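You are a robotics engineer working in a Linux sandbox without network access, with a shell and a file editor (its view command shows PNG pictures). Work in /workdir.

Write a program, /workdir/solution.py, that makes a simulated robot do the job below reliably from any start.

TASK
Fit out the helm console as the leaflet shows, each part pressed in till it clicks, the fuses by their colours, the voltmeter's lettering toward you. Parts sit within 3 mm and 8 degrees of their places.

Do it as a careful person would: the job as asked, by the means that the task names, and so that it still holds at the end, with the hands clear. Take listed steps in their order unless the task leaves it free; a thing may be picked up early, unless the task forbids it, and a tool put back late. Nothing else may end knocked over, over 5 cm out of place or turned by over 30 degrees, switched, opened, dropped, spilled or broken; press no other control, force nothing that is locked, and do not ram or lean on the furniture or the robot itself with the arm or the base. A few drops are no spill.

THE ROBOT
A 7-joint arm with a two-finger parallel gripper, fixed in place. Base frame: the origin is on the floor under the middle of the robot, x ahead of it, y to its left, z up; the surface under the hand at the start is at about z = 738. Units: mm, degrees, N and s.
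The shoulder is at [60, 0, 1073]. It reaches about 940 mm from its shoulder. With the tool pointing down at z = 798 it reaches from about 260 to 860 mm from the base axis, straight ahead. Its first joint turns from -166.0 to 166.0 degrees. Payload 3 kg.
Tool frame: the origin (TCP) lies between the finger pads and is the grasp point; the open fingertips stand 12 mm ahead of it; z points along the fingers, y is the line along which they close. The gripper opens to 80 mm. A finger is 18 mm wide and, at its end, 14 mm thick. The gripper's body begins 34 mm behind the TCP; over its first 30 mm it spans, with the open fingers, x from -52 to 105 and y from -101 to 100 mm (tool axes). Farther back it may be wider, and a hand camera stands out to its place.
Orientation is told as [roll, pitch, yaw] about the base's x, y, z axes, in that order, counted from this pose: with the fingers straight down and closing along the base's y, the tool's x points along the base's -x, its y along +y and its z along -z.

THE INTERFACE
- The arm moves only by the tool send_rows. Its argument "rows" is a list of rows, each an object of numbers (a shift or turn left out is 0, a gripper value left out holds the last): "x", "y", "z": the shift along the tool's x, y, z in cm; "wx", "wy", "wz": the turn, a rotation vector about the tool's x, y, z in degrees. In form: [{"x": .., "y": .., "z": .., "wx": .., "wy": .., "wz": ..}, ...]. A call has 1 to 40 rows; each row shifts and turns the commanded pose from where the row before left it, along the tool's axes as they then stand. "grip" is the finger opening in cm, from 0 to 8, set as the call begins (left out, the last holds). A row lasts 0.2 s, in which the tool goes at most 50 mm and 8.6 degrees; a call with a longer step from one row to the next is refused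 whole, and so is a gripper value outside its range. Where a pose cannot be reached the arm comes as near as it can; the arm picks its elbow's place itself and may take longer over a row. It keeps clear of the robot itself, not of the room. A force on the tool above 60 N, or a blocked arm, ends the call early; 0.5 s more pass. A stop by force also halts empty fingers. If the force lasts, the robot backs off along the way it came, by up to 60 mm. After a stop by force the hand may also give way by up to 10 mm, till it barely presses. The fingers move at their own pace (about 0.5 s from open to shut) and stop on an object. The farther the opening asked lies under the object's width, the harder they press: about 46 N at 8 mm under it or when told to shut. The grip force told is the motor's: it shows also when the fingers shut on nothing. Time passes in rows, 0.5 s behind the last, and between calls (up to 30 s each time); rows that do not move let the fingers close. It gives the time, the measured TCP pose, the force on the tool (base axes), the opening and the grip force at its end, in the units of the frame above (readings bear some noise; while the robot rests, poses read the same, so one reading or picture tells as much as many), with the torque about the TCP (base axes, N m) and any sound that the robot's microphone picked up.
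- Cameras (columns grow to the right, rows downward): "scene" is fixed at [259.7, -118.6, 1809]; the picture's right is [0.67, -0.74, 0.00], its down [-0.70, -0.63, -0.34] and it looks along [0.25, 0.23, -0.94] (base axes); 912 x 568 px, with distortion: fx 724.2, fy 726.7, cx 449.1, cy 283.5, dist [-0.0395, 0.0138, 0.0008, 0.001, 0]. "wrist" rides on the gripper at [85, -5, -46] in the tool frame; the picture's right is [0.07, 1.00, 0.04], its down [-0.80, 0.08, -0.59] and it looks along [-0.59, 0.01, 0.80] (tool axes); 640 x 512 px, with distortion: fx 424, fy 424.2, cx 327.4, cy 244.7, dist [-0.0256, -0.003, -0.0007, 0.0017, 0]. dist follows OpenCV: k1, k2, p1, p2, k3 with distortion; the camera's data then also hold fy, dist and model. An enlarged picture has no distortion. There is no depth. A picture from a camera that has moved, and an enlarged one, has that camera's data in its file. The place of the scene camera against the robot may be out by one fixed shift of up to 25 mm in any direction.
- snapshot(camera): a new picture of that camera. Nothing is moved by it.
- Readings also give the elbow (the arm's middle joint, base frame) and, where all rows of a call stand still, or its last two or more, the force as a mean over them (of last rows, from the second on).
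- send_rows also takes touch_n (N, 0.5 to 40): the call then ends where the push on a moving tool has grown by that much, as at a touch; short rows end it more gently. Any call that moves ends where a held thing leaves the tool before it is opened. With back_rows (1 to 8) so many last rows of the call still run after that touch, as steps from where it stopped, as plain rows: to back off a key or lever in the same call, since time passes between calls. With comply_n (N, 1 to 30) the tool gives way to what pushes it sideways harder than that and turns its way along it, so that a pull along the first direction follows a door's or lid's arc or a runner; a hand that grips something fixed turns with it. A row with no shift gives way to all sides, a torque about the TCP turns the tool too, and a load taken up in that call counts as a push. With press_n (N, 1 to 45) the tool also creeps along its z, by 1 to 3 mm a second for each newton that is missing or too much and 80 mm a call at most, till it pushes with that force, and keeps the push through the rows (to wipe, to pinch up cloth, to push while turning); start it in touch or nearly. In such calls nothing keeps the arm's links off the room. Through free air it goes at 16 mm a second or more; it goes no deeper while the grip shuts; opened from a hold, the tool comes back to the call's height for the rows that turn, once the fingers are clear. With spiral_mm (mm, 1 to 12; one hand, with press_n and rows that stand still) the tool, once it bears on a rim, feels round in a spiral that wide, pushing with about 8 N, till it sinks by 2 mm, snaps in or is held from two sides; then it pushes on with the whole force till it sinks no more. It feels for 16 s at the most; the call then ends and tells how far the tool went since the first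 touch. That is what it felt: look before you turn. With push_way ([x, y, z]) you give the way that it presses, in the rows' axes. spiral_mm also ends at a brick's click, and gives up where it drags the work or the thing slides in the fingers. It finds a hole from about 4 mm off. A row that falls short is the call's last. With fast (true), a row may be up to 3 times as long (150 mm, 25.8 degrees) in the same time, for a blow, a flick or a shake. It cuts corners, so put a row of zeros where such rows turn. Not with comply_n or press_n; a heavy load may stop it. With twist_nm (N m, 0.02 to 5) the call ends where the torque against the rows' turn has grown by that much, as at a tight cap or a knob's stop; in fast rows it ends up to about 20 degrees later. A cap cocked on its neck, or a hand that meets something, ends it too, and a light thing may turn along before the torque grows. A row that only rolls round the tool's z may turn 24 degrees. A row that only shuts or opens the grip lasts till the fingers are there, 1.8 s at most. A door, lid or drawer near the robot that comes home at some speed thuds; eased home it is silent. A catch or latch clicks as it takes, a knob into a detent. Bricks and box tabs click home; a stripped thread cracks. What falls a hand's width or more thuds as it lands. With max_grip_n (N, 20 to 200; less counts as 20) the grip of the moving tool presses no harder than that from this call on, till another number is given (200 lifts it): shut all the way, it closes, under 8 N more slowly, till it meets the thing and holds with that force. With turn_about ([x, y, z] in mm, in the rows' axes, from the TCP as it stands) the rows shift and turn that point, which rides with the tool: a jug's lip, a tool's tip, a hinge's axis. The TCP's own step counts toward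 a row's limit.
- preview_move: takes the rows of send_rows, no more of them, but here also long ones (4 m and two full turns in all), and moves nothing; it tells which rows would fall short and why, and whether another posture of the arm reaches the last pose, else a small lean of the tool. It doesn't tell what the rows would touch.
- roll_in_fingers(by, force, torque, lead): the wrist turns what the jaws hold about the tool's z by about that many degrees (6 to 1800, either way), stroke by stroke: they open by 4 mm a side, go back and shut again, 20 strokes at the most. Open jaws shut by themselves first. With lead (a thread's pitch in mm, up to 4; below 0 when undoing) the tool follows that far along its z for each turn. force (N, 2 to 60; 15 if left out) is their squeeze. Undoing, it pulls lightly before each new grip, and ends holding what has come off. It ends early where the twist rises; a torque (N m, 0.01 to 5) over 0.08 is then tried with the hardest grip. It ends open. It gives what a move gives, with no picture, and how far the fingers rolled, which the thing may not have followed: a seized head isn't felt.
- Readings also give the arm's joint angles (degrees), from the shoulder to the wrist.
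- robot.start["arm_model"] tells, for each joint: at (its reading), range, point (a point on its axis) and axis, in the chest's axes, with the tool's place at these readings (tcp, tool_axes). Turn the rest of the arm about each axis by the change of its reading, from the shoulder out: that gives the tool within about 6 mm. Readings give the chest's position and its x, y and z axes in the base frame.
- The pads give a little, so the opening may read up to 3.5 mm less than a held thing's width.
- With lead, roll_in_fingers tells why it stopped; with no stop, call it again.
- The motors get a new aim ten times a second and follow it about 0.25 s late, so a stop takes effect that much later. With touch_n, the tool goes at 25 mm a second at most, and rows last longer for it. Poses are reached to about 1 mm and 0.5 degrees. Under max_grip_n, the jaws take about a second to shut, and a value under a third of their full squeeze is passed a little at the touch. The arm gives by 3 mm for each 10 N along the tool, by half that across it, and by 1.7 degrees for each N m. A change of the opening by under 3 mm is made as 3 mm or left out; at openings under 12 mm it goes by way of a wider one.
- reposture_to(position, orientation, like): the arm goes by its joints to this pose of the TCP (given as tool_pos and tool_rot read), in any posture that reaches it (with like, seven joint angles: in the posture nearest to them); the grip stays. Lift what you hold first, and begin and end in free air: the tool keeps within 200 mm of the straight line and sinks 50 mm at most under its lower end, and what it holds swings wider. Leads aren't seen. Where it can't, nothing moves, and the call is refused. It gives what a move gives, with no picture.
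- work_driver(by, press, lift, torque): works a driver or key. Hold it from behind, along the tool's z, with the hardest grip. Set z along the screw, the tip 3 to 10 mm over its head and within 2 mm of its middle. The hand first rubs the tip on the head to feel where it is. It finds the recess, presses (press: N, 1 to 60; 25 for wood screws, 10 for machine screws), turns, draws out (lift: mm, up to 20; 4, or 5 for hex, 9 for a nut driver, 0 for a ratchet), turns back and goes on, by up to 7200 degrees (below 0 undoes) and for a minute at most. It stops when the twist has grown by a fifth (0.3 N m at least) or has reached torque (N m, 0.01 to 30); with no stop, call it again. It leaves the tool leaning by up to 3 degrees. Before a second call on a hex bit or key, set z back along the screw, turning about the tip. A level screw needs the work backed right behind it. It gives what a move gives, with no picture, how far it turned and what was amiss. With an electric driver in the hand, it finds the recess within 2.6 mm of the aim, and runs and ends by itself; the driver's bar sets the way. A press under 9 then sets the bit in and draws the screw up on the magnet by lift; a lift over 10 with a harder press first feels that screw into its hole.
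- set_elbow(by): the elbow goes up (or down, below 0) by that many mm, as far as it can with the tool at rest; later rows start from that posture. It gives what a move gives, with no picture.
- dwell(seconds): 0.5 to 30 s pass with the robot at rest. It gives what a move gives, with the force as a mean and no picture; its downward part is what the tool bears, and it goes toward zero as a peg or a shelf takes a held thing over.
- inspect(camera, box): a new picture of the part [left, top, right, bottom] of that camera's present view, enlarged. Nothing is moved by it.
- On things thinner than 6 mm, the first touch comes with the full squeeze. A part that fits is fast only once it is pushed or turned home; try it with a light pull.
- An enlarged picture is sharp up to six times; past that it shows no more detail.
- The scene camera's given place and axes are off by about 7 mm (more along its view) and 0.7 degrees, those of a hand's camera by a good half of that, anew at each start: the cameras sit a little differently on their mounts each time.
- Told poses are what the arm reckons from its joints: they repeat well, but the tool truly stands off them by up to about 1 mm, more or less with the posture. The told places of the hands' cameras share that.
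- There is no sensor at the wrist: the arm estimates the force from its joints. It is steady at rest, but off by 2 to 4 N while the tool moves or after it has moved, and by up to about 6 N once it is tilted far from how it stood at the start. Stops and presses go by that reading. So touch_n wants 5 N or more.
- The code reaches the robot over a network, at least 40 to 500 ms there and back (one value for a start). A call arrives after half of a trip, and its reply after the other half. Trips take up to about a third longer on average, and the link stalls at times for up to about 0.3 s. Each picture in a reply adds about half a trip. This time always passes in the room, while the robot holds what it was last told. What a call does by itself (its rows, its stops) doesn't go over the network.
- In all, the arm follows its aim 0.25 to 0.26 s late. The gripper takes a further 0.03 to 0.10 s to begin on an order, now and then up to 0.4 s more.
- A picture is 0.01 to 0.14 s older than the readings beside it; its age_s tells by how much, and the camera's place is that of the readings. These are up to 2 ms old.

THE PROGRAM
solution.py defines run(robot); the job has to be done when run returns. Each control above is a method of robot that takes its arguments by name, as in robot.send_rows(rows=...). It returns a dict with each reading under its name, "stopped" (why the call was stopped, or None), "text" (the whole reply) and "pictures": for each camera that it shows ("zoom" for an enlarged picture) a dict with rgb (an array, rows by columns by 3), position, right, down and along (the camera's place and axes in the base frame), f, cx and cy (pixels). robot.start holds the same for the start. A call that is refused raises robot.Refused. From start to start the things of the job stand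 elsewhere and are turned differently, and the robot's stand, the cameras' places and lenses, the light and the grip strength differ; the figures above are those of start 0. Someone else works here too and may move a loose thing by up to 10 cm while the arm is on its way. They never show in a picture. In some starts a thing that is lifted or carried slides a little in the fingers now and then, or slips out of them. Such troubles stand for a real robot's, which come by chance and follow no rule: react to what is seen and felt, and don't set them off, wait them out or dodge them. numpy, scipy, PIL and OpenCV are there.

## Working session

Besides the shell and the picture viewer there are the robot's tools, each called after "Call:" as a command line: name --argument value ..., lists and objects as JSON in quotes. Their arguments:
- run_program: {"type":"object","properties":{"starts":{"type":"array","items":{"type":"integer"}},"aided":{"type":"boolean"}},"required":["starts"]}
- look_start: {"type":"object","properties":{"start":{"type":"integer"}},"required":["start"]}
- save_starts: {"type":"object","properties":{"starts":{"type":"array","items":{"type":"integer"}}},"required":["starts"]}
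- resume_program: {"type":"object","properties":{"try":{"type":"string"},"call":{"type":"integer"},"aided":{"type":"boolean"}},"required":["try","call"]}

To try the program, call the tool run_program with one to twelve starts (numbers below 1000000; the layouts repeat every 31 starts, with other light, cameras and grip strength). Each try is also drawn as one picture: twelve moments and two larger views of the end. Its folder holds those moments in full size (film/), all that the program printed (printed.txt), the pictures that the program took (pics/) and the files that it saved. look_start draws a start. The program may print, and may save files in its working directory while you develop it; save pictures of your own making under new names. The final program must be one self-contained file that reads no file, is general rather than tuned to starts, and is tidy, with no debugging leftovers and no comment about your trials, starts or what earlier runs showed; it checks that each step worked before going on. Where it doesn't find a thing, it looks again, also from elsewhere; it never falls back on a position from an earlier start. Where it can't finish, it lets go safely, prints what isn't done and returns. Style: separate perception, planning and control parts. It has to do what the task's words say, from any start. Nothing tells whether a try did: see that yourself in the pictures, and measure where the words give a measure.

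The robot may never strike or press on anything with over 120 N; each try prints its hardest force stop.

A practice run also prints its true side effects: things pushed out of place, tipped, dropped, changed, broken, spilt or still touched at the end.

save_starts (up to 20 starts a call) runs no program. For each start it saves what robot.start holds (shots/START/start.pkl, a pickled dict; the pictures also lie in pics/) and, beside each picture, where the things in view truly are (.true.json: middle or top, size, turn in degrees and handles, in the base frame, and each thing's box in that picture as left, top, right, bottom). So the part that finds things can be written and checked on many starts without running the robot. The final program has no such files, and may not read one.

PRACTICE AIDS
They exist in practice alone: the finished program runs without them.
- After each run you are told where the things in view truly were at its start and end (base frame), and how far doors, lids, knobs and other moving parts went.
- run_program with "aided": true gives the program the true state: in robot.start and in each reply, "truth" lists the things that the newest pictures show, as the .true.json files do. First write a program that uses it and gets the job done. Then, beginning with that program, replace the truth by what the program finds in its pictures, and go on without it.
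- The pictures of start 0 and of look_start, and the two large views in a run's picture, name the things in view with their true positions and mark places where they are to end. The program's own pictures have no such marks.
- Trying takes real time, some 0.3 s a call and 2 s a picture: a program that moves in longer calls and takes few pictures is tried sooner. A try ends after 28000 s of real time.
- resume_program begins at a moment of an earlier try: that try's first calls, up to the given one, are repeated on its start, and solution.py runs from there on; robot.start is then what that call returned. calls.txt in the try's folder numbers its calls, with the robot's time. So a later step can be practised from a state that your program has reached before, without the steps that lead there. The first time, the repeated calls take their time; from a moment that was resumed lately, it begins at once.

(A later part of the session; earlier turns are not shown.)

Call:
run_program --starts '[163,164,165,166,167,168,169,170,171,172,173,174]'

```text
start 163: the program ran to its end; ended at 1585 s after 888 calls; force stops 0; side effects: none; picture: runs/026_start163/film.png
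truly, at the start (base frame, mm): lamp rocker middle [479.0, 562.0, 747.0], turned 174.0 degrees; lamp rocker middle [330.0, 779.0, 747.0], turned 25.0 degrees; lamp rocker middle [288.0, 667.0, 747.0], turned -28.0 degrees; horn rocker middle [345.0, 529.0, 747.0], turned -53.0 degrees; voltmeter middle [465.0, 684.0, 749.0], turned 80.0 degrees; power outlet barrel middle [259.0, 601.0, 755.0], turned -21.0 degrees; main switch grip middle [538.0, 728.0, 751.0], turned -167.0 degrees; cube relay middle [297.0, 474.0, 749.0], turned -122.0 degrees; cube relay middle [559.0, 618.0, 749.0], turned -102.0 degrees; terminal boot middle [874.0, 253.0, 745.0], turned -107.0 degrees; terminal boot middle [486.0, 238.0, 745.0], turned -19.0 degrees; blade fuse middle [811.0, 207.0, 737.0], turned -81.0 degrees; blade fuse middle [559.0, 207.0, 737.0], turned 155.0 degrees; blade fuse middle [723.0, 90.0, 737.0], turned 86.0 degrees; blade fuse middle [791.0, 310.0, 737.0], turned 43.0 degrees; blade fuse middle [652.0, 167.0, 737.0], turned 170.0 degrees
truly, at the end (base frame, mm): lamp rocker middle [528.0, 388.0, 771.0], turned -52.0 degrees; lamp rocker middle [498.0, 426.0, 771.0], turned 128.0 degrees; lamp rocker middle [468.0, 464.0, 771.0], turned 128.0 degrees; horn rocker middle [557.0, 350.0, 771.0], turned -52.0 degrees; voltmeter middle [526.0, 492.0, 772.0], turned -52.0 degrees; power outlet barrel middle [599.0, 297.0, 770.0], turned -163.0 degrees; main switch grip middle [572.0, 424.0, 795.0], turned 127.0 degrees; cube relay middle [670.0, 408.0, 796.0], turned -52.0 degrees; cube relay middle [704.0, 365.0, 796.0], turned -52.0 degrees; terminal boot middle [622.0, 370.0, 796.0], turned 83.0 degrees; terminal boot middle [655.0, 327.0, 796.0], turned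 -70.0 degrees; blade fuse middle [616.0, 477.0, 792.0], turned -51.0 degrees; blade fuse middle [585.0, 517.0, 792.0], turned -52.0 degrees; blade fuse middle [601.0, 497.0, 792.0], turned -52.0 degrees; blade fuse middle [569.0, 536.0, 792.0], turned -52.0 degrees; blade fuse middle [632.0, 457.0, 792.0], turned -52.0 degrees
clear cover: the part has moved
black rocker: the part has moved
All parts have clicked home.

start 164: the program ran to its end; ended at 1339 s after 866 calls; force stops 0; side effects: none; picture: runs/026_start164/film.png
truly, at the start (base frame, mm): lamp rocker middle [668.0, 315.0, 744.0], turned -93.0 degrees; lamp rocker middle [397.0, 206.0, 744.0], turned -48.0 degrees; lamp rocker middle [671.0, 406.0, 744.0], turned -177.0 degrees; horn rocker middle [509.0, -408.0, 744.0], turned -57.0 degrees; voltmeter middle [718.0, 183.0, 747.0], turned -26.0 degrees; power outlet barrel middle [457.0, 270.0, 753.0], turned -82.0 degrees; main switch grip middle [842.0, 252.0, 749.0], turned 6.0 degrees; cube relay middle [417.0, -125.0, 747.0], turned 106.0 degrees; cube relay middle [404.0, -11.0, 747.0], turned -55.0 degrees; terminal boot middle [550.0, 294.0, 742.0], turned -133.0 degrees; terminal boot middle [732.0, 321.0, 742.0], turned -19.0 degrees; blade fuse middle [359.0, -296.0, 734.0], turned -31.0 degrees; blade fuse middle [433.0, -187.0, 734.0], turned 2.0 degrees; blade fuse middle [381.0, -346.0, 734.0], turned -73.0 degrees; blade fuse middle [710.0, -193.0, 734.0], turned 56.0 degrees; blade fuse middle [574.0, -326.0, 734.0], turned -177.0 degrees
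truly, at the end (base frame, mm): lamp rocker middle [511.0, 86.0, 770.0], turned 84.0 degrees; lamp rocker middle [516.0, 134.0, 770.0], turned -96.0 degrees; lamp rocker middle [506.0, 37.0, 770.0], turned 84.0 degrees; horn rocker middle [500.0, -12.0, 770.0], turned -96.0 degrees; voltmeter middle [578.0, 114.0, 771.0], turned -96.0 degrees; power outlet barrel middle [493.0, -80.0, 768.0], turned 96.0 degrees; main switch grip middle [564.0, 31.0, 794.0], turned -96.0 degrees; cube relay middle [624.0, -51.0, 795.0], turned -97.0 degrees; cube relay middle [617.0, -106.0, 795.0], turned -96.0 degrees; terminal boot middle [561.0, -43.0, 795.0], turned 130.0 degrees; terminal boot middle [555.0, -98.0, 795.0], turned 154.0 degrees; blade fuse middle [633.0, 38.0, 791.0], turned -96.0 degrees; blade fuse middle [639.0, 89.0, 791.0], turned -96.0 degrees; blade fuse middle [636.0, 64.0, 791.0], turned 83.0 degrees; blade fuse middle [642.0, 115.0, 792.0], turned 84.0 degrees; blade fuse middle [630.0, 13.0, 791.0], turned 84.0 degrees
yellow fuse: the part is not as it was seen
red switch grip: the part has moved
black rocker: the part has moved
black rocker: the part has moved
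All parts have clicked home.

start 165: the program ran to its end; ended at 1350 s after 959 calls; force stops 1, the hardest at 60 N; side effects: none; picture: runs/026_start165/film.png
truly, at the start (base frame, mm): lamp rocker middle [651.0, 318.0, 749.0], turned -96.0 degrees; lamp rocker middle [28.0, 668.0, 749.0], turned -131.0 degrees; lamp rocker middle [213.0, 463.0, 749.0], turned 126.0 degrees; horn rocker middle [138.0, 562.0, 749.0], turned 173.0 degrees; voltmeter middle [206.0, 780.0, 752.0], turned 139.0 degrees; power outlet barrel middle [257.0, 599.0, 757.0], turned 71.0 degrees; main switch grip middle [504.0, 251.0, 753.0], turned 84.0 degrees; cube relay middle [302.0, 697.0, 751.0], turned -70.0 degrees; cube relay middle [196.0, 720.0, 751.0], turned 113.0 degrees; terminal boot middle [330.0, 651.0, 747.0], turned -5.0 degrees; terminal boot middle [129.0, 655.0, 747.0], turned 172.0 degrees; blade fuse middle [742.0, 314.0, 740.0], turned 88.0 degrees; blade fuse middle [601.0, 342.0, 740.0], turned 118.0 degrees; blade fuse middle [486.0, 118.0, 740.0], turned -175.0 degrees; blade fuse middle [378.0, 209.0, 740.0], turned -64.0 degrees; blade fuse middle [558.0, 208.0, 740.0], turned -108.0 degrees
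truly, at the end (base frame, mm): lamp rocker middle [651.0, 318.0, 749.0], turned -96.0 degrees; lamp rocker middle [28.0, 668.0, 749.0], turned -131.0 degrees; lamp rocker middle [213.0, 463.0, 749.0], turned 126.0 degrees; horn rocker middle [138.0, 562.0, 749.0], turned 173.0 degrees; voltmeter middle [206.0, 780.0, 752.0], turned 139.0 degrees; power outlet barrel middle [257.0, 599.0, 757.0], turned 71.0 degrees; main switch grip middle [504.0, 251.0, 753.0], turned 84.0 degrees; cube relay middle [302.0, 697.0, 751.0], turned -70.0 degrees; cube relay middle [196.0, 720.0, 751.0], turned 113.0 degrees; terminal boot middle [330.0, 651.0, 747.0], turned -5.0 degrees; terminal boot middle [129.0, 655.0, 747.0], turned 172.0 degrees; blade fuse middle [433.0, 509.0, 792.0], turned -44.0 degrees; blade fuse middle [399.0, 541.0, 792.0], turned -43.0 degrees; blade fuse middle [405.0, 524.0, 791.0], turned 135.0 degrees; blade fuse middle [422.0, 515.0, 791.0], turned -45.0 degrees; blade fuse middle [426.0, 429.0, 779.0], turned -143.0 degrees
green fuse: it did not click
red fuse: it did not click
red fuse: the part has moved
yellow fuse: it did not click
blue fuse: the part does not enter its seat
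Not fitted: green fuse, yellow fuse, red fuse, clear cover, black relay, black relay, red switch grip, black voltmeter, red boot, black boot, black rocker, black rocker, black rocker, red rocker, black outlet

start 166: the program ran to its end; ended at 1506 s after 881 calls; force stops 0; side effects: none; picture: runs/026_start166/film.png
truly, at the start (base frame, mm): lamp rocker middle [600.0, 493.0, 760.0], turned 89.0 degrees; lamp rocker middle [208.0, 576.0, 760.0], turned -31.0 degrees; lamp rocker middle [172.0, 519.0, 760.0], turned 157.0 degrees; horn rocker middle [304.0, 322.0, 760.0], turned -143.0 degrees; voltmeter middle [279.0, 618.0, 763.0], turned -54.0 degrees; power outlet barrel middle [393.0, 721.0, 768.0], turned 170.0 degrees; main switch grip middle [760.0, 374.0, 764.0], turned -65.0 degrees; cube relay middle [566.0, 66.0, 762.0], turned -163.0 degrees; terminal boot middle [380.0, 586.0, 758.0], turned 152.0 degrees; terminal boot middle [518.0, 518.0, 758.0], turned -30.0 degrees; blade fuse middle [704.0, 121.0, 751.0], turned 78.0 degrees; blade fuse middle [442.0, 156.0, 751.0], turned 6.0 degrees; blade fuse middle [808.0, 88.0, 751.0], turned 13.0 degrees; blade fuse middle [519.0, 213.0, 751.0], turned -161.0 degrees; blade fuse middle [604.0, 185.0, 751.0], turned 138.0 degrees; fuse cover middle [766.0, 262.0, 762.0], turned -47.0 degrees
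truly, at the end (base frame, mm): lamp rocker middle [665.0, 119.0, 760.0], turned -70.0 degrees; lamp rocker middle [406.0, 393.0, 784.0], turned 138.0 degrees; lamp rocker middle [372.0, 424.0, 784.0], turned 138.0 degrees; horn rocker middle [474.0, 332.0, 784.0], turned -42.0 degrees; voltmeter middle [421.0, 460.0, 785.0], turned -42.0 degrees; power outlet barrel middle [393.0, 721.0, 768.0], turned 170.0 degrees; main switch grip middle [476.0, 404.0, 806.0], turned -42.0 degrees; cube relay middle [609.0, 370.0, 808.0], turned -42.0 degrees; cube relay middle [571.0, 405.0, 808.0], turned -42.0 degrees; terminal boot middle [531.0, 361.0, 807.0], turned 18.0 degrees; terminal boot middle [570.0, 326.0, 807.0], turned 168.0 degrees; blade fuse middle [508.0, 461.0, 805.0], turned -42.0 degrees; blade fuse middle [473.0, 493.0, 804.0], turned -42.0 degrees; blade fuse middle [491.0, 477.0, 804.0], turned 138.0 degrees; blade fuse middle [455.0, 509.0, 804.0], turned -42.0 degrees; blade fuse middle [526.0, 445.0, 803.0], turned -43.0 degrees
black rocker: the part is not as it was seen
Not fitted: black rocker, black outlet

start 167: the program ran to its end; ended at 1215 s after 785 calls; force stops 0; side effects: none; picture: runs/026_start167/film.png
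truly, at the start (base frame, mm): lamp rocker middle [216.0, 339.0, 750.0], turned 80.0 degrees; lamp rocker middle [85.0, 540.0, 750.0], turned -87.0 degrees; lamp rocker middle [378.0, 628.0, 750.0], turned -145.0 degrees; horn rocker middle [189.0, 486.0, 750.0], turned -25.0 degrees; voltmeter middle [140.0, 628.0, 753.0], turned -45.0 degrees; power outlet barrel middle [265.0, 579.0, 758.0], turned -80.0 degrees; main switch grip middle [451.0, 106.0, 754.0], turned -158.0 degrees; cube relay middle [167.0, 763.0, 752.0], turned -178.0 degrees; cube relay middle [-61.0, 599.0, 752.0], turned 66.0 degrees; terminal boot middle [293.0, 741.0, 748.0], turned -128.0 degrees; terminal boot middle [570.0, 369.0, 748.0], turned -148.0 degrees; blade fuse middle [709.0, 103.0, 740.0], turned 96.0 degrees; blade fuse middle [321.0, 189.0, 740.0], turned 48.0 degrees; blade fuse middle [548.0, 73.0, 740.0], turned -154.0 degrees; blade fuse middle [364.0, 160.0, 740.0], turned -85.0 degrees; blade fuse middle [627.0, 280.0, 740.0], turned 36.0 degrees
truly, at the end (base frame, mm): lamp rocker middle [311.0, 379.0, 774.0], turned -44.0 degrees; lamp rocker middle [345.0, 346.0, 774.0], turned 136.0 degrees; lamp rocker middle [277.0, 412.0, 774.0], turned -44.0 degrees; horn rocker middle [379.0, 314.0, 774.0], turned -44.0 degrees; voltmeter middle [330.0, 447.0, 775.0], turned -44.0 degrees; power outlet barrel middle [426.0, 268.0, 773.0], turned 147.0 degrees; main switch grip middle [384.0, 388.0, 797.0], turned 136.0 degrees; cube relay middle [520.0, 348.0, 799.0], turned -44.0 degrees; cube relay middle [481.0, 385.0, 799.0], turned -44.0 degrees; terminal boot middle [439.0, 342.0, 798.0], turned 101.0 degrees; terminal boot middle [477.0, 305.0, 798.0], turned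 105.0 degrees; blade fuse middle [366.0, 496.0, 795.0], turned -44.0 degrees; blade fuse middle [384.0, 479.0, 795.0], turned -44.0 degrees; blade fuse middle [401.0, 462.0, 795.0], turned 136.0 degrees; blade fuse middle [419.0, 445.0, 794.0], turned -44.0 degrees; blade fuse middle [436.0, 428.0, 794.0], turned -44.0 degrees
All parts have clicked home.

start 168: the program ran to its end; ended at 1236 s after 782 calls; force stops 0; side effects: none; picture: runs/026_start168/film.png
truly, at the start (base frame, mm): lamp rocker middle [377.0, 510.0, 752.0], turned -13.0 degrees; lamp rocker middle [329.0, 269.0, 752.0], turned 180.0 degrees; lamp rocker middle [592.0, 466.0, 752.0], turned 83.0 degrees; horn rocker middle [319.0, 698.0, 752.0], turned 95.0 degrees; voltmeter middle [470.0, 138.0, 754.0], turned 133.0 degrees; power outlet barrel middle [221.0, 360.0, 759.0], turned 174.0 degrees; main switch grip middle [100.0, 605.0, 756.0], turned 44.0 degrees; cube relay middle [311.0, 419.0, 754.0], turned 122.0 degrees; cube relay middle [515.0, 652.0, 754.0], turned -156.0 degrees; terminal boot middle [388.0, 188.0, 750.0], turned 79.0 degrees; terminal boot middle [287.0, 592.0, 750.0], turned 92.0 degrees; blade fuse middle [658.0, 158.0, 755.0], turned 131.0 degrees; blade fuse middle [714.0, 91.0, 755.0], turned 131.0 degrees; blade fuse middle [649.0, -76.0, 742.0], turned -28.0 degrees; blade fuse middle [437.0, 190.0, 742.0], turned -131.0 degrees; blade fuse middle [508.0, 56.0, 742.0], turned 90.0 degrees
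truly, at the end (base frame, mm): lamp rocker middle [390.0, 372.0, 775.0], turned -50.0 degrees; lamp rocker middle [419.0, 338.0, 775.0], turned -50.0 degrees; lamp rocker middle [447.0, 304.0, 775.0], turned 130.0 degrees; horn rocker middle [476.0, 270.0, 775.0], turned -50.0 degrees; voltmeter middle [442.0, 400.0, 776.0], turned -50.0 degrees; power outlet barrel middle [516.0, 223.0, 773.0], turned 128.0 degrees; main switch grip middle [487.0, 339.0, 796.0], turned 130.0 degrees; cube relay middle [579.0, 327.0, 798.0], turned -50.0 degrees; cube relay middle [611.0, 289.0, 797.0], turned -50.0 degrees; terminal boot middle [535.0, 291.0, 797.0], turned -63.0 degrees; terminal boot middle [567.0, 252.0, 797.0], turned 39.0 degrees; blade fuse middle [526.0, 389.0, 793.0], turned -50.0 degrees; blade fuse middle [496.0, 425.0, 793.0], turned -50.0 degrees; blade fuse middle [511.0, 407.0, 794.0], turned -50.0 degrees; blade fuse middle [481.0, 443.0, 793.0], turned -50.0 degrees; blade fuse middle [541.0, 372.0, 794.0], turned -50.0 degrees
All parts have clicked home.

start 169: the program ran to its end; ended at 3926 s after 2586 calls; force stops 1, the hardest at 60 N; side effects: none; picture: runs/026_start169/film.png
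truly, at the start (base frame, mm): lamp rocker middle [51.0, 483.0, 747.0], turned 135.0 degrees; lamp rocker middle [462.0, 155.0, 747.0], turned -60.0 degrees; lamp rocker middle [377.0, 202.0, 747.0], turned 1.0 degrees; horn rocker middle [249.0, 756.0, 747.0], turned -88.0 degrees; voltmeter middle [370.0, 768.0, 749.0], turned -73.0 degrees; power outlet barrel middle [182.0, 478.0, 755.0], turned 51.0 degrees; main switch grip middle [609.0, 347.0, 751.0], turned 53.0 degrees; cube relay middle [274.0, 600.0, 749.0], turned 97.0 degrees; cube relay middle [201.0, 550.0, 749.0], turned -175.0 degrees; terminal boot middle [378.0, 586.0, 745.0], turned -151.0 degrees; terminal boot middle [122.0, 679.0, 745.0], turned -137.0 degrees; blade fuse middle [649.0, 73.0, 737.0], turned 30.0 degrees; blade fuse middle [641.0, 279.0, 737.0], turned -119.0 degrees; blade fuse middle [681.0, 261.0, 737.0], turned -120.0 degrees; blade fuse middle [553.0, 144.0, 737.0], turned -139.0 degrees; blade fuse middle [531.0, 47.0, 750.0], turned 125.0 degrees
truly, at the end (base frame, mm): lamp rocker middle [300.0, 424.0, 772.0], turned 137.0 degrees; lamp rocker middle [333.0, 389.0, 785.0], turned 137.0 degrees; lamp rocker middle [371.0, 358.0, 772.0], turned -43.0 degrees; horn rocker middle [406.0, 326.0, 772.0], turned -43.0 degrees; voltmeter middle [353.0, 461.0, 773.0], turned -43.0 degrees; power outlet barrel middle [182.0, 478.0, 755.0], turned 51.0 degrees; main switch grip middle [409.0, 401.0, 795.0], turned 137.0 degrees; cube relay middle [549.0, 364.0, 796.0], turned -43.0 degrees; cube relay middle [508.0, 401.0, 797.0], turned -43.0 degrees; terminal boot middle [467.0, 355.0, 796.0], turned 164.0 degrees; terminal boot middle [507.0, 318.0, 796.0], turned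 66.0 degrees; blade fuse middle [388.0, 512.0, 793.0], turned 137.0 degrees; blade fuse middle [407.0, 495.0, 793.0], turned 137.0 degrees; blade fuse middle [426.0, 478.0, 792.0], turned 137.0 degrees; blade fuse middle [444.0, 461.0, 792.0], turned -43.0 degrees; blade fuse middle [463.0, 444.0, 792.0], turned -43.0 degrees
black rocker: it did not click
black rocker: the part does not enter its seat
black rocker: the part has moved
black rocker: the part does not enter its seat
black rocker: the part does not enter its seat
black rocker: the part does not enter its seat
black rocker: the part does not enter its seat
black rocker: the part does not enter its seat
black rocker: the part does not enter its seat
black rocker: the part does not enter its seat
black rocker: the part does not enter its seat
black rocker: the part does not enter its seat
black rocker: the part does not enter its seat
Not fitted: black rocker, black outlet

start 170: the program ran to its end; ended at 1342 s after 927 calls; force stops 1, the hardest at 60 N; side effects: none; picture: runs/026_start170/film.png
truly, at the start (base frame, mm): lamp rocker middle [66.0, 390.0, 758.0], turned 99.0 degrees; lamp rocker middle [354.0, 372.0, 758.0], turned 57.0 degrees; lamp rocker middle [-156.0, 757.0, 758.0], turned -42.0 degrees; horn rocker middle [8.0, 824.0, 758.0], turned 133.0 degrees; voltmeter middle [-136.0, 594.0, 760.0], turned -43.0 degrees; power outlet barrel middle [-116.0, 467.0, 766.0], turned 175.0 degrees; main switch grip middle [223.0, 361.0, 762.0], turned -78.0 degrees; cube relay middle [39.0, 513.0, 760.0], turned 163.0 degrees; cube relay middle [-59.0, 658.0, 760.0], turned -20.0 degrees; terminal boot middle [293.0, 382.0, 756.0], turned 52.0 degrees; terminal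 boot middle [37.0, 629.0, 756.0], turned -32.0 degrees; blade fuse middle [636.0, 580.0, 749.0], turned 176.0 degrees; blade fuse middle [440.0, 584.0, 749.0], turned 66.0 degrees; blade fuse middle [595.0, 587.0, 749.0], turned -136.0 degrees; blade fuse middle [504.0, 586.0, 749.0], turned 173.0 degrees; blade fuse middle [545.0, 609.0, 749.0], turned 129.0 degrees
truly, at the end (base frame, mm): lamp rocker middle [234.0, 481.0, 781.0], turned 177.0 degrees; lamp rocker middle [145.0, 485.0, 781.0], turned 177.0 degrees; lamp rocker middle [189.0, 483.0, 781.0], turned -3.0 degrees; horn rocker middle [279.0, 479.0, 781.0], turned -3.0 degrees; voltmeter middle [160.0, 543.0, 782.0], turned -3.0 degrees; power outlet barrel middle [341.0, 476.0, 779.0], turned 141.0 degrees; main switch grip middle [236.0, 534.0, 803.0], turned -2.0 degrees; cube relay middle [357.0, 590.0, 804.0], turned -3.0 degrees; cube relay middle [307.0, 593.0, 804.0], turned -3.0 degrees; terminal boot middle [304.0, 536.0, 804.0], turned 22.0 degrees; terminal boot middle [354.0, 533.0, 804.0], turned -153.0 degrees; blade fuse middle [225.0, 597.0, 800.0], turned -3.0 degrees; blade fuse middle [179.0, 599.0, 800.0], turned -2.0 degrees; blade fuse middle [202.0, 598.0, 800.0], turned -2.0 degrees; blade fuse middle [156.0, 601.0, 800.0], turned -3.0 degrees; blade fuse middle [248.0, 596.0, 800.0], turned -2.0 degrees
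black rocker: the part has moved
black rocker: the part has moved
All parts have clicked home.

start 171: the program ran to its end; ended at 1617 s after 855 calls; force stops 0; side effects: none; picture: runs/026_start171/film.png
truly, at the start (base frame, mm): lamp rocker middle [120.0, 523.0, 747.0], turned 12.0 degrees; lamp rocker middle [644.0, 556.0, 747.0], turned 55.0 degrees; lamp rocker middle [-62.0, 665.0, 747.0], turned 11.0 degrees; horn rocker middle [37.0, 601.0, 747.0], turned -67.0 degrees; voltmeter middle [134.0, 727.0, 750.0], turned -96.0 degrees; power outlet barrel middle [203.0, 391.0, 755.0], turned -65.0 degrees; main switch grip middle [158.0, 833.0, 751.0], turned -68.0 degrees; cube relay middle [527.0, 501.0, 749.0], turned 14.0 degrees; cube relay middle [44.0, 694.0, 749.0], turned 17.0 degrees; terminal boot middle [71.0, 422.0, 745.0], turned 34.0 degrees; terminal boot middle [126.0, 611.0, 745.0], turned -46.0 degrees; blade fuse middle [677.0, 282.0, 738.0], turned 12.0 degrees; blade fuse middle [488.0, 441.0, 738.0], turned -143.0 degrees; blade fuse middle [541.0, 190.0, 738.0], turned -9.0 degrees; blade fuse middle [494.0, 376.0, 738.0], turned -158.0 degrees; blade fuse middle [385.0, 295.0, 738.0], turned 165.0 degrees
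truly, at the end (base frame, mm): lamp rocker middle [271.0, 461.0, 770.0], turned -42.0 degrees; lamp rocker middle [238.0, 490.0, 770.0], turned -41.0 degrees; lamp rocker middle [205.0, 520.0, 770.0], turned 138.0 degrees; horn rocker middle [305.0, 431.0, 770.0], turned -41.0 degrees; voltmeter middle [253.0, 555.0, 771.0], turned -41.0 degrees; power outlet barrel middle [351.0, 390.0, 768.0], turned -103.0 degrees; main switch grip middle [306.0, 501.0, 792.0], turned 138.0 degrees; cube relay middle [435.0, 469.0, 793.0], turned -41.0 degrees; cube relay middle [398.0, 502.0, 793.0], turned -42.0 degrees; terminal boot middle [360.0, 460.0, 793.0], turned -11.0 degrees; terminal boot middle [397.0, 426.0, 793.0], turned -85.0 degrees; blade fuse middle [285.0, 602.0, 789.0], turned -42.0 degrees; blade fuse middle [302.0, 587.0, 789.0], turned -43.0 degrees; blade fuse middle [320.0, 572.0, 789.0], turned -41.0 degrees; blade fuse middle [337.0, 556.0, 789.0], turned 139.0 degrees; blade fuse middle [354.0, 541.0, 789.0], turned -42.0 degrees
black rocker: the robot refused a move
black rocker: the robot refused a move
black rocker: the part is not as it was seen
black rocker: the part is not as it was seen
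All parts have clicked home.

start 172: the program ran to its end; ended at 1205 s after 767 calls; force stops 0; side effects: none; picture: runs/026_start172/film.png
truly, at the start (base frame, mm): lamp rocker middle [398.0, 303.0, 750.0], turned -148.0 degrees; lamp rocker middle [421.0, 391.0, 750.0], turned 142.0 degrees; lamp rocker middle [623.0, 250.0, 750.0], turned -139.0 degrees; horn rocker middle [406.0, 116.0, 750.0], turned 176.0 degrees; voltmeter middle [698.0, 357.0, 752.0], turned 19.0 degrees; power outlet barrel middle [650.0, 440.0, 757.0], turned 127.0 degrees; main switch grip middle [703.0, 165.0, 754.0], turned 82.0 degrees; cube relay middle [806.0, 346.0, 752.0], turned -40.0 degrees; cube relay middle [743.0, 13.0, 752.0], turned 131.0 degrees; terminal boot middle [381.0, 36.0, 748.0], turned 98.0 degrees; terminal boot middle [496.0, 440.0, 748.0], turned -73.0 degrees; blade fuse middle [610.0, -251.0, 740.0], turned -88.0 degrees; blade fuse middle [669.0, -186.0, 740.0], turned 33.0 degrees; blade fuse middle [437.0, -301.0, 740.0], turned 77.0 degrees; blade fuse middle [453.0, -156.0, 740.0], turned -34.0 degrees; blade fuse middle [713.0, -150.0, 740.0], turned -116.0 degrees
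truly, at the end (base frame, mm): lamp rocker middle [517.0, 29.0, 773.0], turned 91.0 degrees; lamp rocker middle [516.0, 74.0, 773.0], turned 91.0 degrees; lamp rocker middle [515.0, 119.0, 773.0], turned 91.0 degrees; horn rocker middle [518.0, -17.0, 773.0], turned -89.0 degrees; voltmeter middle [574.0, 107.0, 774.0], turned -89.0 degrees; power outlet barrel middle [519.0, -80.0, 771.0], turned 45.0 degrees; main switch grip middle [571.0, 31.0, 795.0], turned -89.0 degrees; cube relay middle [635.0, -37.0, 797.0], turned -89.0 degrees; cube relay middle [636.0, -88.0, 797.0], turned -89.0 degrees; terminal boot middle [577.0, -38.0, 796.0], turned -81.0 degrees; terminal boot middle [578.0, -89.0, 796.0], turned 107.0 degrees; blade fuse middle [631.0, 116.0, 792.0], turned -89.0 degrees; blade fuse middle [632.0, 93.0, 792.0], turned -89.0 degrees; blade fuse middle [632.0, 69.0, 792.0], turned -89.0 degrees; blade fuse middle [633.0, 46.0, 792.0], turned -89.0 degrees; blade fuse middle [634.0, 22.0, 792.0], turned -89.0 degrees
All parts have clicked home.

start 173: the program ran to its end; ended at 1409 s after 730 calls; force stops 0; side effects: none; picture: runs/026_start173/film.png
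truly, at the start (base frame, mm): lamp rocker middle [231.0, 441.0, 760.0], turned -128.0 degrees; lamp rocker middle [346.0, 386.0, 760.0], turned 113.0 degrees; lamp rocker middle [509.0, 735.0, 760.0], turned 37.0 degrees; horn rocker middle [226.0, 564.0, 760.0], turned -11.0 degrees; voltmeter middle [443.0, 252.0, 763.0], turned 57.0 degrees; power outlet barrel middle [319.0, 776.0, 768.0], turned -120.0 degrees; main switch grip middle [575.0, 574.0, 764.0], turned 82.0 degrees; cube relay middle [323.0, 610.0, 762.0], turned 103.0 degrees; cube relay middle [462.0, 524.0, 762.0], turned -125.0 degrees; terminal boot middle [434.0, 552.0, 759.0], turned -15.0 degrees; terminal boot middle [867.0, 245.0, 759.0], turned -140.0 degrees; blade fuse middle [712.0, 153.0, 751.0], turned -67.0 degrees; blade fuse middle [640.0, 199.0, 751.0], turned -66.0 degrees; blade fuse middle [556.0, 98.0, 751.0], turned 97.0 degrees; blade fuse middle [576.0, 163.0, 751.0], turned -46.0 degrees; blade fuse middle [622.0, 101.0, 751.0], turned 9.0 degrees
truly, at the end (base frame, mm): lamp rocker middle [455.0, 433.0, 783.0], turned 133.0 degrees; lamp rocker middle [516.0, 368.0, 783.0], turned 133.0 degrees; lamp rocker middle [486.0, 401.0, 783.0], turned -47.0 degrees; horn rocker middle [546.0, 335.0, 783.0], turned -47.0 degrees; voltmeter middle [507.0, 464.0, 784.0], turned -47.0 degrees; power outlet barrel middle [588.0, 290.0, 782.0], turned 41.0 degrees; main switch grip middle [554.0, 405.0, 805.0], turned -47.0 degrees; cube relay middle [646.0, 397.0, 806.0], turned -47.0 degrees; cube relay middle [680.0, 360.0, 806.0], turned -48.0 degrees; terminal boot middle [604.0, 358.0, 806.0], turned -156.0 degrees; terminal boot middle [638.0, 321.0, 806.0], turned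 73.0 degrees; blade fuse middle [591.0, 456.0, 803.0], turned -48.0 degrees; blade fuse middle [559.0, 490.0, 802.0], turned -48.0 degrees; blade fuse middle [575.0, 473.0, 802.0], turned -48.0 degrees; blade fuse middle [543.0, 508.0, 803.0], turned -47.0 degrees; blade fuse middle [606.0, 439.0, 803.0], turned -45.0 degrees
All parts have clicked home.

start 174: the program ran to its end; ended at 1374 s after 847 calls; force stops 1, the hardest at 69 N; side effects: none; picture: runs/026_start174/film.png
truly, at the start (base frame, mm): lamp rocker middle [376.0, 786.0, 749.0], turned 170.0 degrees; lamp rocker middle [189.0, 423.0, 749.0], turned 125.0 degrees; lamp rocker middle [577.0, 355.0, 749.0], turned -82.0 degrees; horn rocker middle [288.0, 728.0, 749.0], turned 19.0 degrees; voltmeter middle [216.0, 313.0, 752.0], turned -59.0 degrees; power outlet barrel middle [-47.0, 690.0, 758.0], turned -89.0 degrees; main switch grip middle [135.0, 551.0, 754.0], turned -105.0 degrees; cube relay middle [127.0, 454.0, 751.0], turned -38.0 degrees; cube relay middle [244.0, 606.0, 751.0], turned -61.0 degrees; terminal boot middle [146.0, 636.0, 747.0], turned -113.0 degrees; terminal boot middle [60.0, 727.0, 747.0], turned 89.0 degrees; blade fuse middle [571.0, 122.0, 739.0], turned -63.0 degrees; blade fuse middle [340.0, 160.0, 739.0], turned 115.0 degrees; blade fuse middle [674.0, 207.0, 739.0], turned -47.0 degrees; blade fuse middle [376.0, 215.0, 739.0], turned 0.0 degrees; blade fuse middle [616.0, 218.0, 739.0], turned -128.0 degrees
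truly, at the end (base frame, mm): lamp rocker middle [316.0, 392.0, 774.0], turned -46.0 degrees; lamp rocker middle [282.0, 428.0, 774.0], turned -46.0 degrees; lamp rocker middle [249.0, 463.0, 774.0], turned 134.0 degrees; horn rocker middle [349.0, 357.0, 774.0], turned -46.0 degrees; voltmeter middle [304.0, 497.0, 775.0], turned -46.0 degrees; power outlet barrel middle [396.0, 308.0, 773.0], turned 119.0 degrees; main switch grip middle [357.0, 433.0, 798.0], turned 134.0 degrees; cube relay middle [495.0, 387.0, 799.0], turned -47.0 degrees; cube relay middle [457.0, 426.0, 799.0], turned -47.0 degrees; terminal boot middle [412.0, 384.0, 799.0], turned -160.0 degrees; terminal boot middle [450.0, 344.0, 799.0], turned -62.0 degrees; blade fuse middle [396.0, 491.0, 795.0], turned -46.0 degrees; blade fuse middle [361.0, 527.0, 795.0], turned -46.0 degrees; blade fuse middle [378.0, 509.0, 795.0], turned -46.0 degrees; blade fuse middle [343.0, 546.0, 795.0], turned -46.0 degrees; blade fuse middle [413.0, 472.0, 795.0], turned -47.0 degrees
red fuse: the part has moved
All parts have clicked home.
```

```bash
cd /workdir && ls && ls src dev && wc -l src/*.py && dev/sm 026
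```

```text
dev
pics
runs
shots
solution.py
src
start0
dev:
base0.py
build.py
ck.py
console0.pkl
consoles.pkl
dims.py
dims2.py
e1.py
e2.py
e3.py
e4.py
edge0.py
fd.py
inst.pkl
lg
load.py
mont.py
ortho0.py
pic.py
replay.py
rs
sm
t1.py
t10.py
t11.py
t12.py
t13.py
t14.py
t15.py
t16.py
t17.py
t18.py
t2.py
t20.py
t21.py
t22.py
t23.py
t3.py
t30.py
t31.py
t32.py
t33.py
t34.py
t35.py
t36.py
t37.py
t38.py
t4.py
t40.py
t41.py
t42.py
t5.py
t6.py
t7.py
t8.py
t9.py
trace.py
zooms0.pkl
zooms1.pkl

src:
a_geometry.py
b_kit.py
c_vision.py
d_things.py
e_planning.py
f_grasps.py
g_arm.py
h_job.py
   183 src/a_geometry.py
   149 src/b_kit.py
   239 src/c_vision.py
   410 src/d_things.py
   308 src/e_planning.py
   339 src/f_grasps.py
   144 src/g_arm.py
   391 src/h_job.py
  2163 total
== 026_start163 17 [888] cpu 144.19747787 takes 28 drags 3 press 7 scans 12
 clear cover: [376] the part has moved
 black relay: [425] INHAND [-0.1 -0. -0.1 0. 0.1 -0. ] origin [-0. 0. 0.1] 0.14
 red switch: [516] INHAND [ 0.1 -0. 0.1 0. -0.2 -0. ] origin [ 0.1 -0. -0.2] 0.08
 black rocker: [732] the part has moved
 red rocker: [838] INHAND [ 0.2 -0.1 12.3 0. 0.1 -0. ] origin [-6.1 7.6 -7.5] 0.6
== 026_start164 17 [865] cpu 129.24599506 takes 29 drags 1 press 4 scans 13
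 yellow fuse: [203] the part is not as it was seen
 red switch: [501] the part has moved
 black rocker: [719] the part has moved
 black rocker: [731] the part has moved
== 026_start165 2 [959] cpu 183.18901316 takes 11 drags 0 press 8 scans 204
 green fuse: [80] INHAND [ 0. -0. 0.1 -0. 0.1 0. ] origin [ 0. -0.1 -0.1] 0.18
 green fuse: [135] it did not click
 red fuse: [218] INHAND [-0.1 -0.1 -0.1 0. -0.1 -0. ] origin [0. 0.1 0.1] 0.26
 red fuse: [298] it did not click
 red fuse: [468] the part has moved
 yellow fuse: [606] INHAND [ 1.4 -0.3 1.5 0.1 7.1 -0. ] origin [-1.5 1. -3.4] 0.75
 yellow fuse: [671] it did not click
 blue fuse: [758] INHAND [-0. -0.1 -0. 0. -0.2 -0. ] origin [ 0.1 -0. 0. ] 0.22
 blue fuse: [826] the part does not enter its seat
== 026_start166 15 [880] cpu 233.30001547 takes 24 drags 2 press 2 scans 45
 red fuse: [313] INHAND [-0.1 -0. -0.2 0. -0.2 -0. ] origin [ 0. -0.2 0.2] 0.19
 black boot: [548] INHAND [-0. -0. -0. 0. 0. -0.] origin [0. 0. 0.] 0.0
 black boot: [554] INHAND [-0.1 0. -0.1 -0. 0.1 0. ] origin [0.1 0.1 0.1] 0.26
 black rocker: [730] the part is not as it was seen
== 026_start167 17 [785] cpu 123.44573314 takes 25 drags 1 press 3 scans 9
 black boot: [573] INHAND [-0. -0. -0. 0. -0. -0.] origin [0. 0. 0.] 0.02
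 black boot: [579] INHAND [-0.1 0. -0.2 -0. -0.1 0. ] origin [ 0.1 -0.1 0.2] 0.17
== 026_start168 17 [781] cpu 112.95402651 takes 24 drags 1 press 3 scans 9
== 026_start169 15 [2564] cpu 514.5853037 takes 34 drags 0 press 7 scans 472
 red switch: [457] INHAND [-0. 0. -0. -0. 0. -0.] origin [0. 0. 0.] 0.03
 red boot: [507] INHAND [ 0. 0. -0. -0. -0. -0.] origin [-0. 0. 0.] 0.22
 black rocker: [579] INHAND [-3.5 0.2 2. -0. -0.1 -0. ] origin [-0.3 -0. -4. ] 0.66
 black rocker: [647] INHAND [-4.8 0. 3.6 0. -0.4 -0. ] origin [-0.3 0.2 -6. ] 0.59
 black rocker: [725] it did not click
 black rocker: [857] the part does not enter its seat
 black rocker: [950] the part has moved
 black rocker: [1076] the part does not enter its seat
 black rocker: [1211] the part does not enter its seat
 black rocker: [1343] the part does not enter its seat
 black rocker: [1474] the part does not enter its seat
 black rocker: [1608] the part does not enter its seat
 black rocker: [1732] INHAND [-3.2 -0.2 2.4 0. -0.5 0. ] origin [-0. 0.3 -4. ] 0.73
 black rocker: [1744] the part does not enter its seat
 black rocker: [1875] the part does not enter its seat
 black rocker: [2006] the part does not enter its seat
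 black rocker: [2139] the part does not enter its seat
 black rocker: [2274] the part does not enter its seat
== 026_start170 17 [910] cpu 142.85278861 takes 31 drags 0 press 5 scans 10
 : [21] the robot refused a move
 : [22] the robot refused a move
 : [22] the robot refused a move
 : [23] the robot refused a move
 : [23] the robot refused a move
 : [23] the robot refused a move
 black rocker: [742] the part has moved
 black rocker: [754] the part has moved
== 026_start171 17 [844] cpu 117.40681510 takes 27 drags 0 press 5 scans 12
 blue fuse: [271] INHAND [ 0. 0. 0. -0. -0. 0.] origin [ 0. 0. -0.] 0.01
 black rocker: [645] the robot refused a move
 black rocker: [651] the robot refused a move
 black rocker: [723] the part is not as it was seen
 black rocker: [740] INHAND [-0. -0.1 1.9 0.1 7.2 -0. ] origin [ 1. 1. -1.9] 0.63
 black rocker: [748] the part is not as it was seen
== 026_start172 17 [767] cpu 131.34402593 takes 24 drags 1 press 5 scans 9
 black rocker: [610] INHAND [-4.5 -0. 3.7 -0. 0.4 0. ] origin [ 0. -0.2 -5.8] 0.86
== 026_start173 17 [730] cpu 107.17951571 takes 23 drags 1 press 4 scans 9
 black boot: [541] INHAND [ 0.9 -0. 2.1 0. 0. -0. ] origin [ 0.1 0.1 -2.3] 0.47
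== 026_start174 17 [847] cpu 212.39484692 takes 26 drags 1 press 6 scans 10
 red fuse: [304] the part has moved
 black voltmeter: [504] INHAND [-0. 0.3 3.6 -0.1 -0.4 0. ] origin [-0.3 -0.1 -3.6] 0.78
 black rocker: [647] INHAND [-0. 0.1 -0.2 0. -0.4 -0. ] origin [-0. -0.1 0.2] 0.22
 black rocker: [672] INHAND [ 2.4 -0. 3.2 0. 0.1 -0. ] origin [ 0.1 -0. -4.1] 0.56
 red rocker: [791] INHAND [-4.5 0.2 4. -0. 1. 0. ] origin [-0.3 0.5 -5.9] 0.73
 black outlet: [827] INHAND [-0.4 -0. 3.8 0. -0.7 0. ] origin [ 0.4 -0.5 -3.8] 0.7
```

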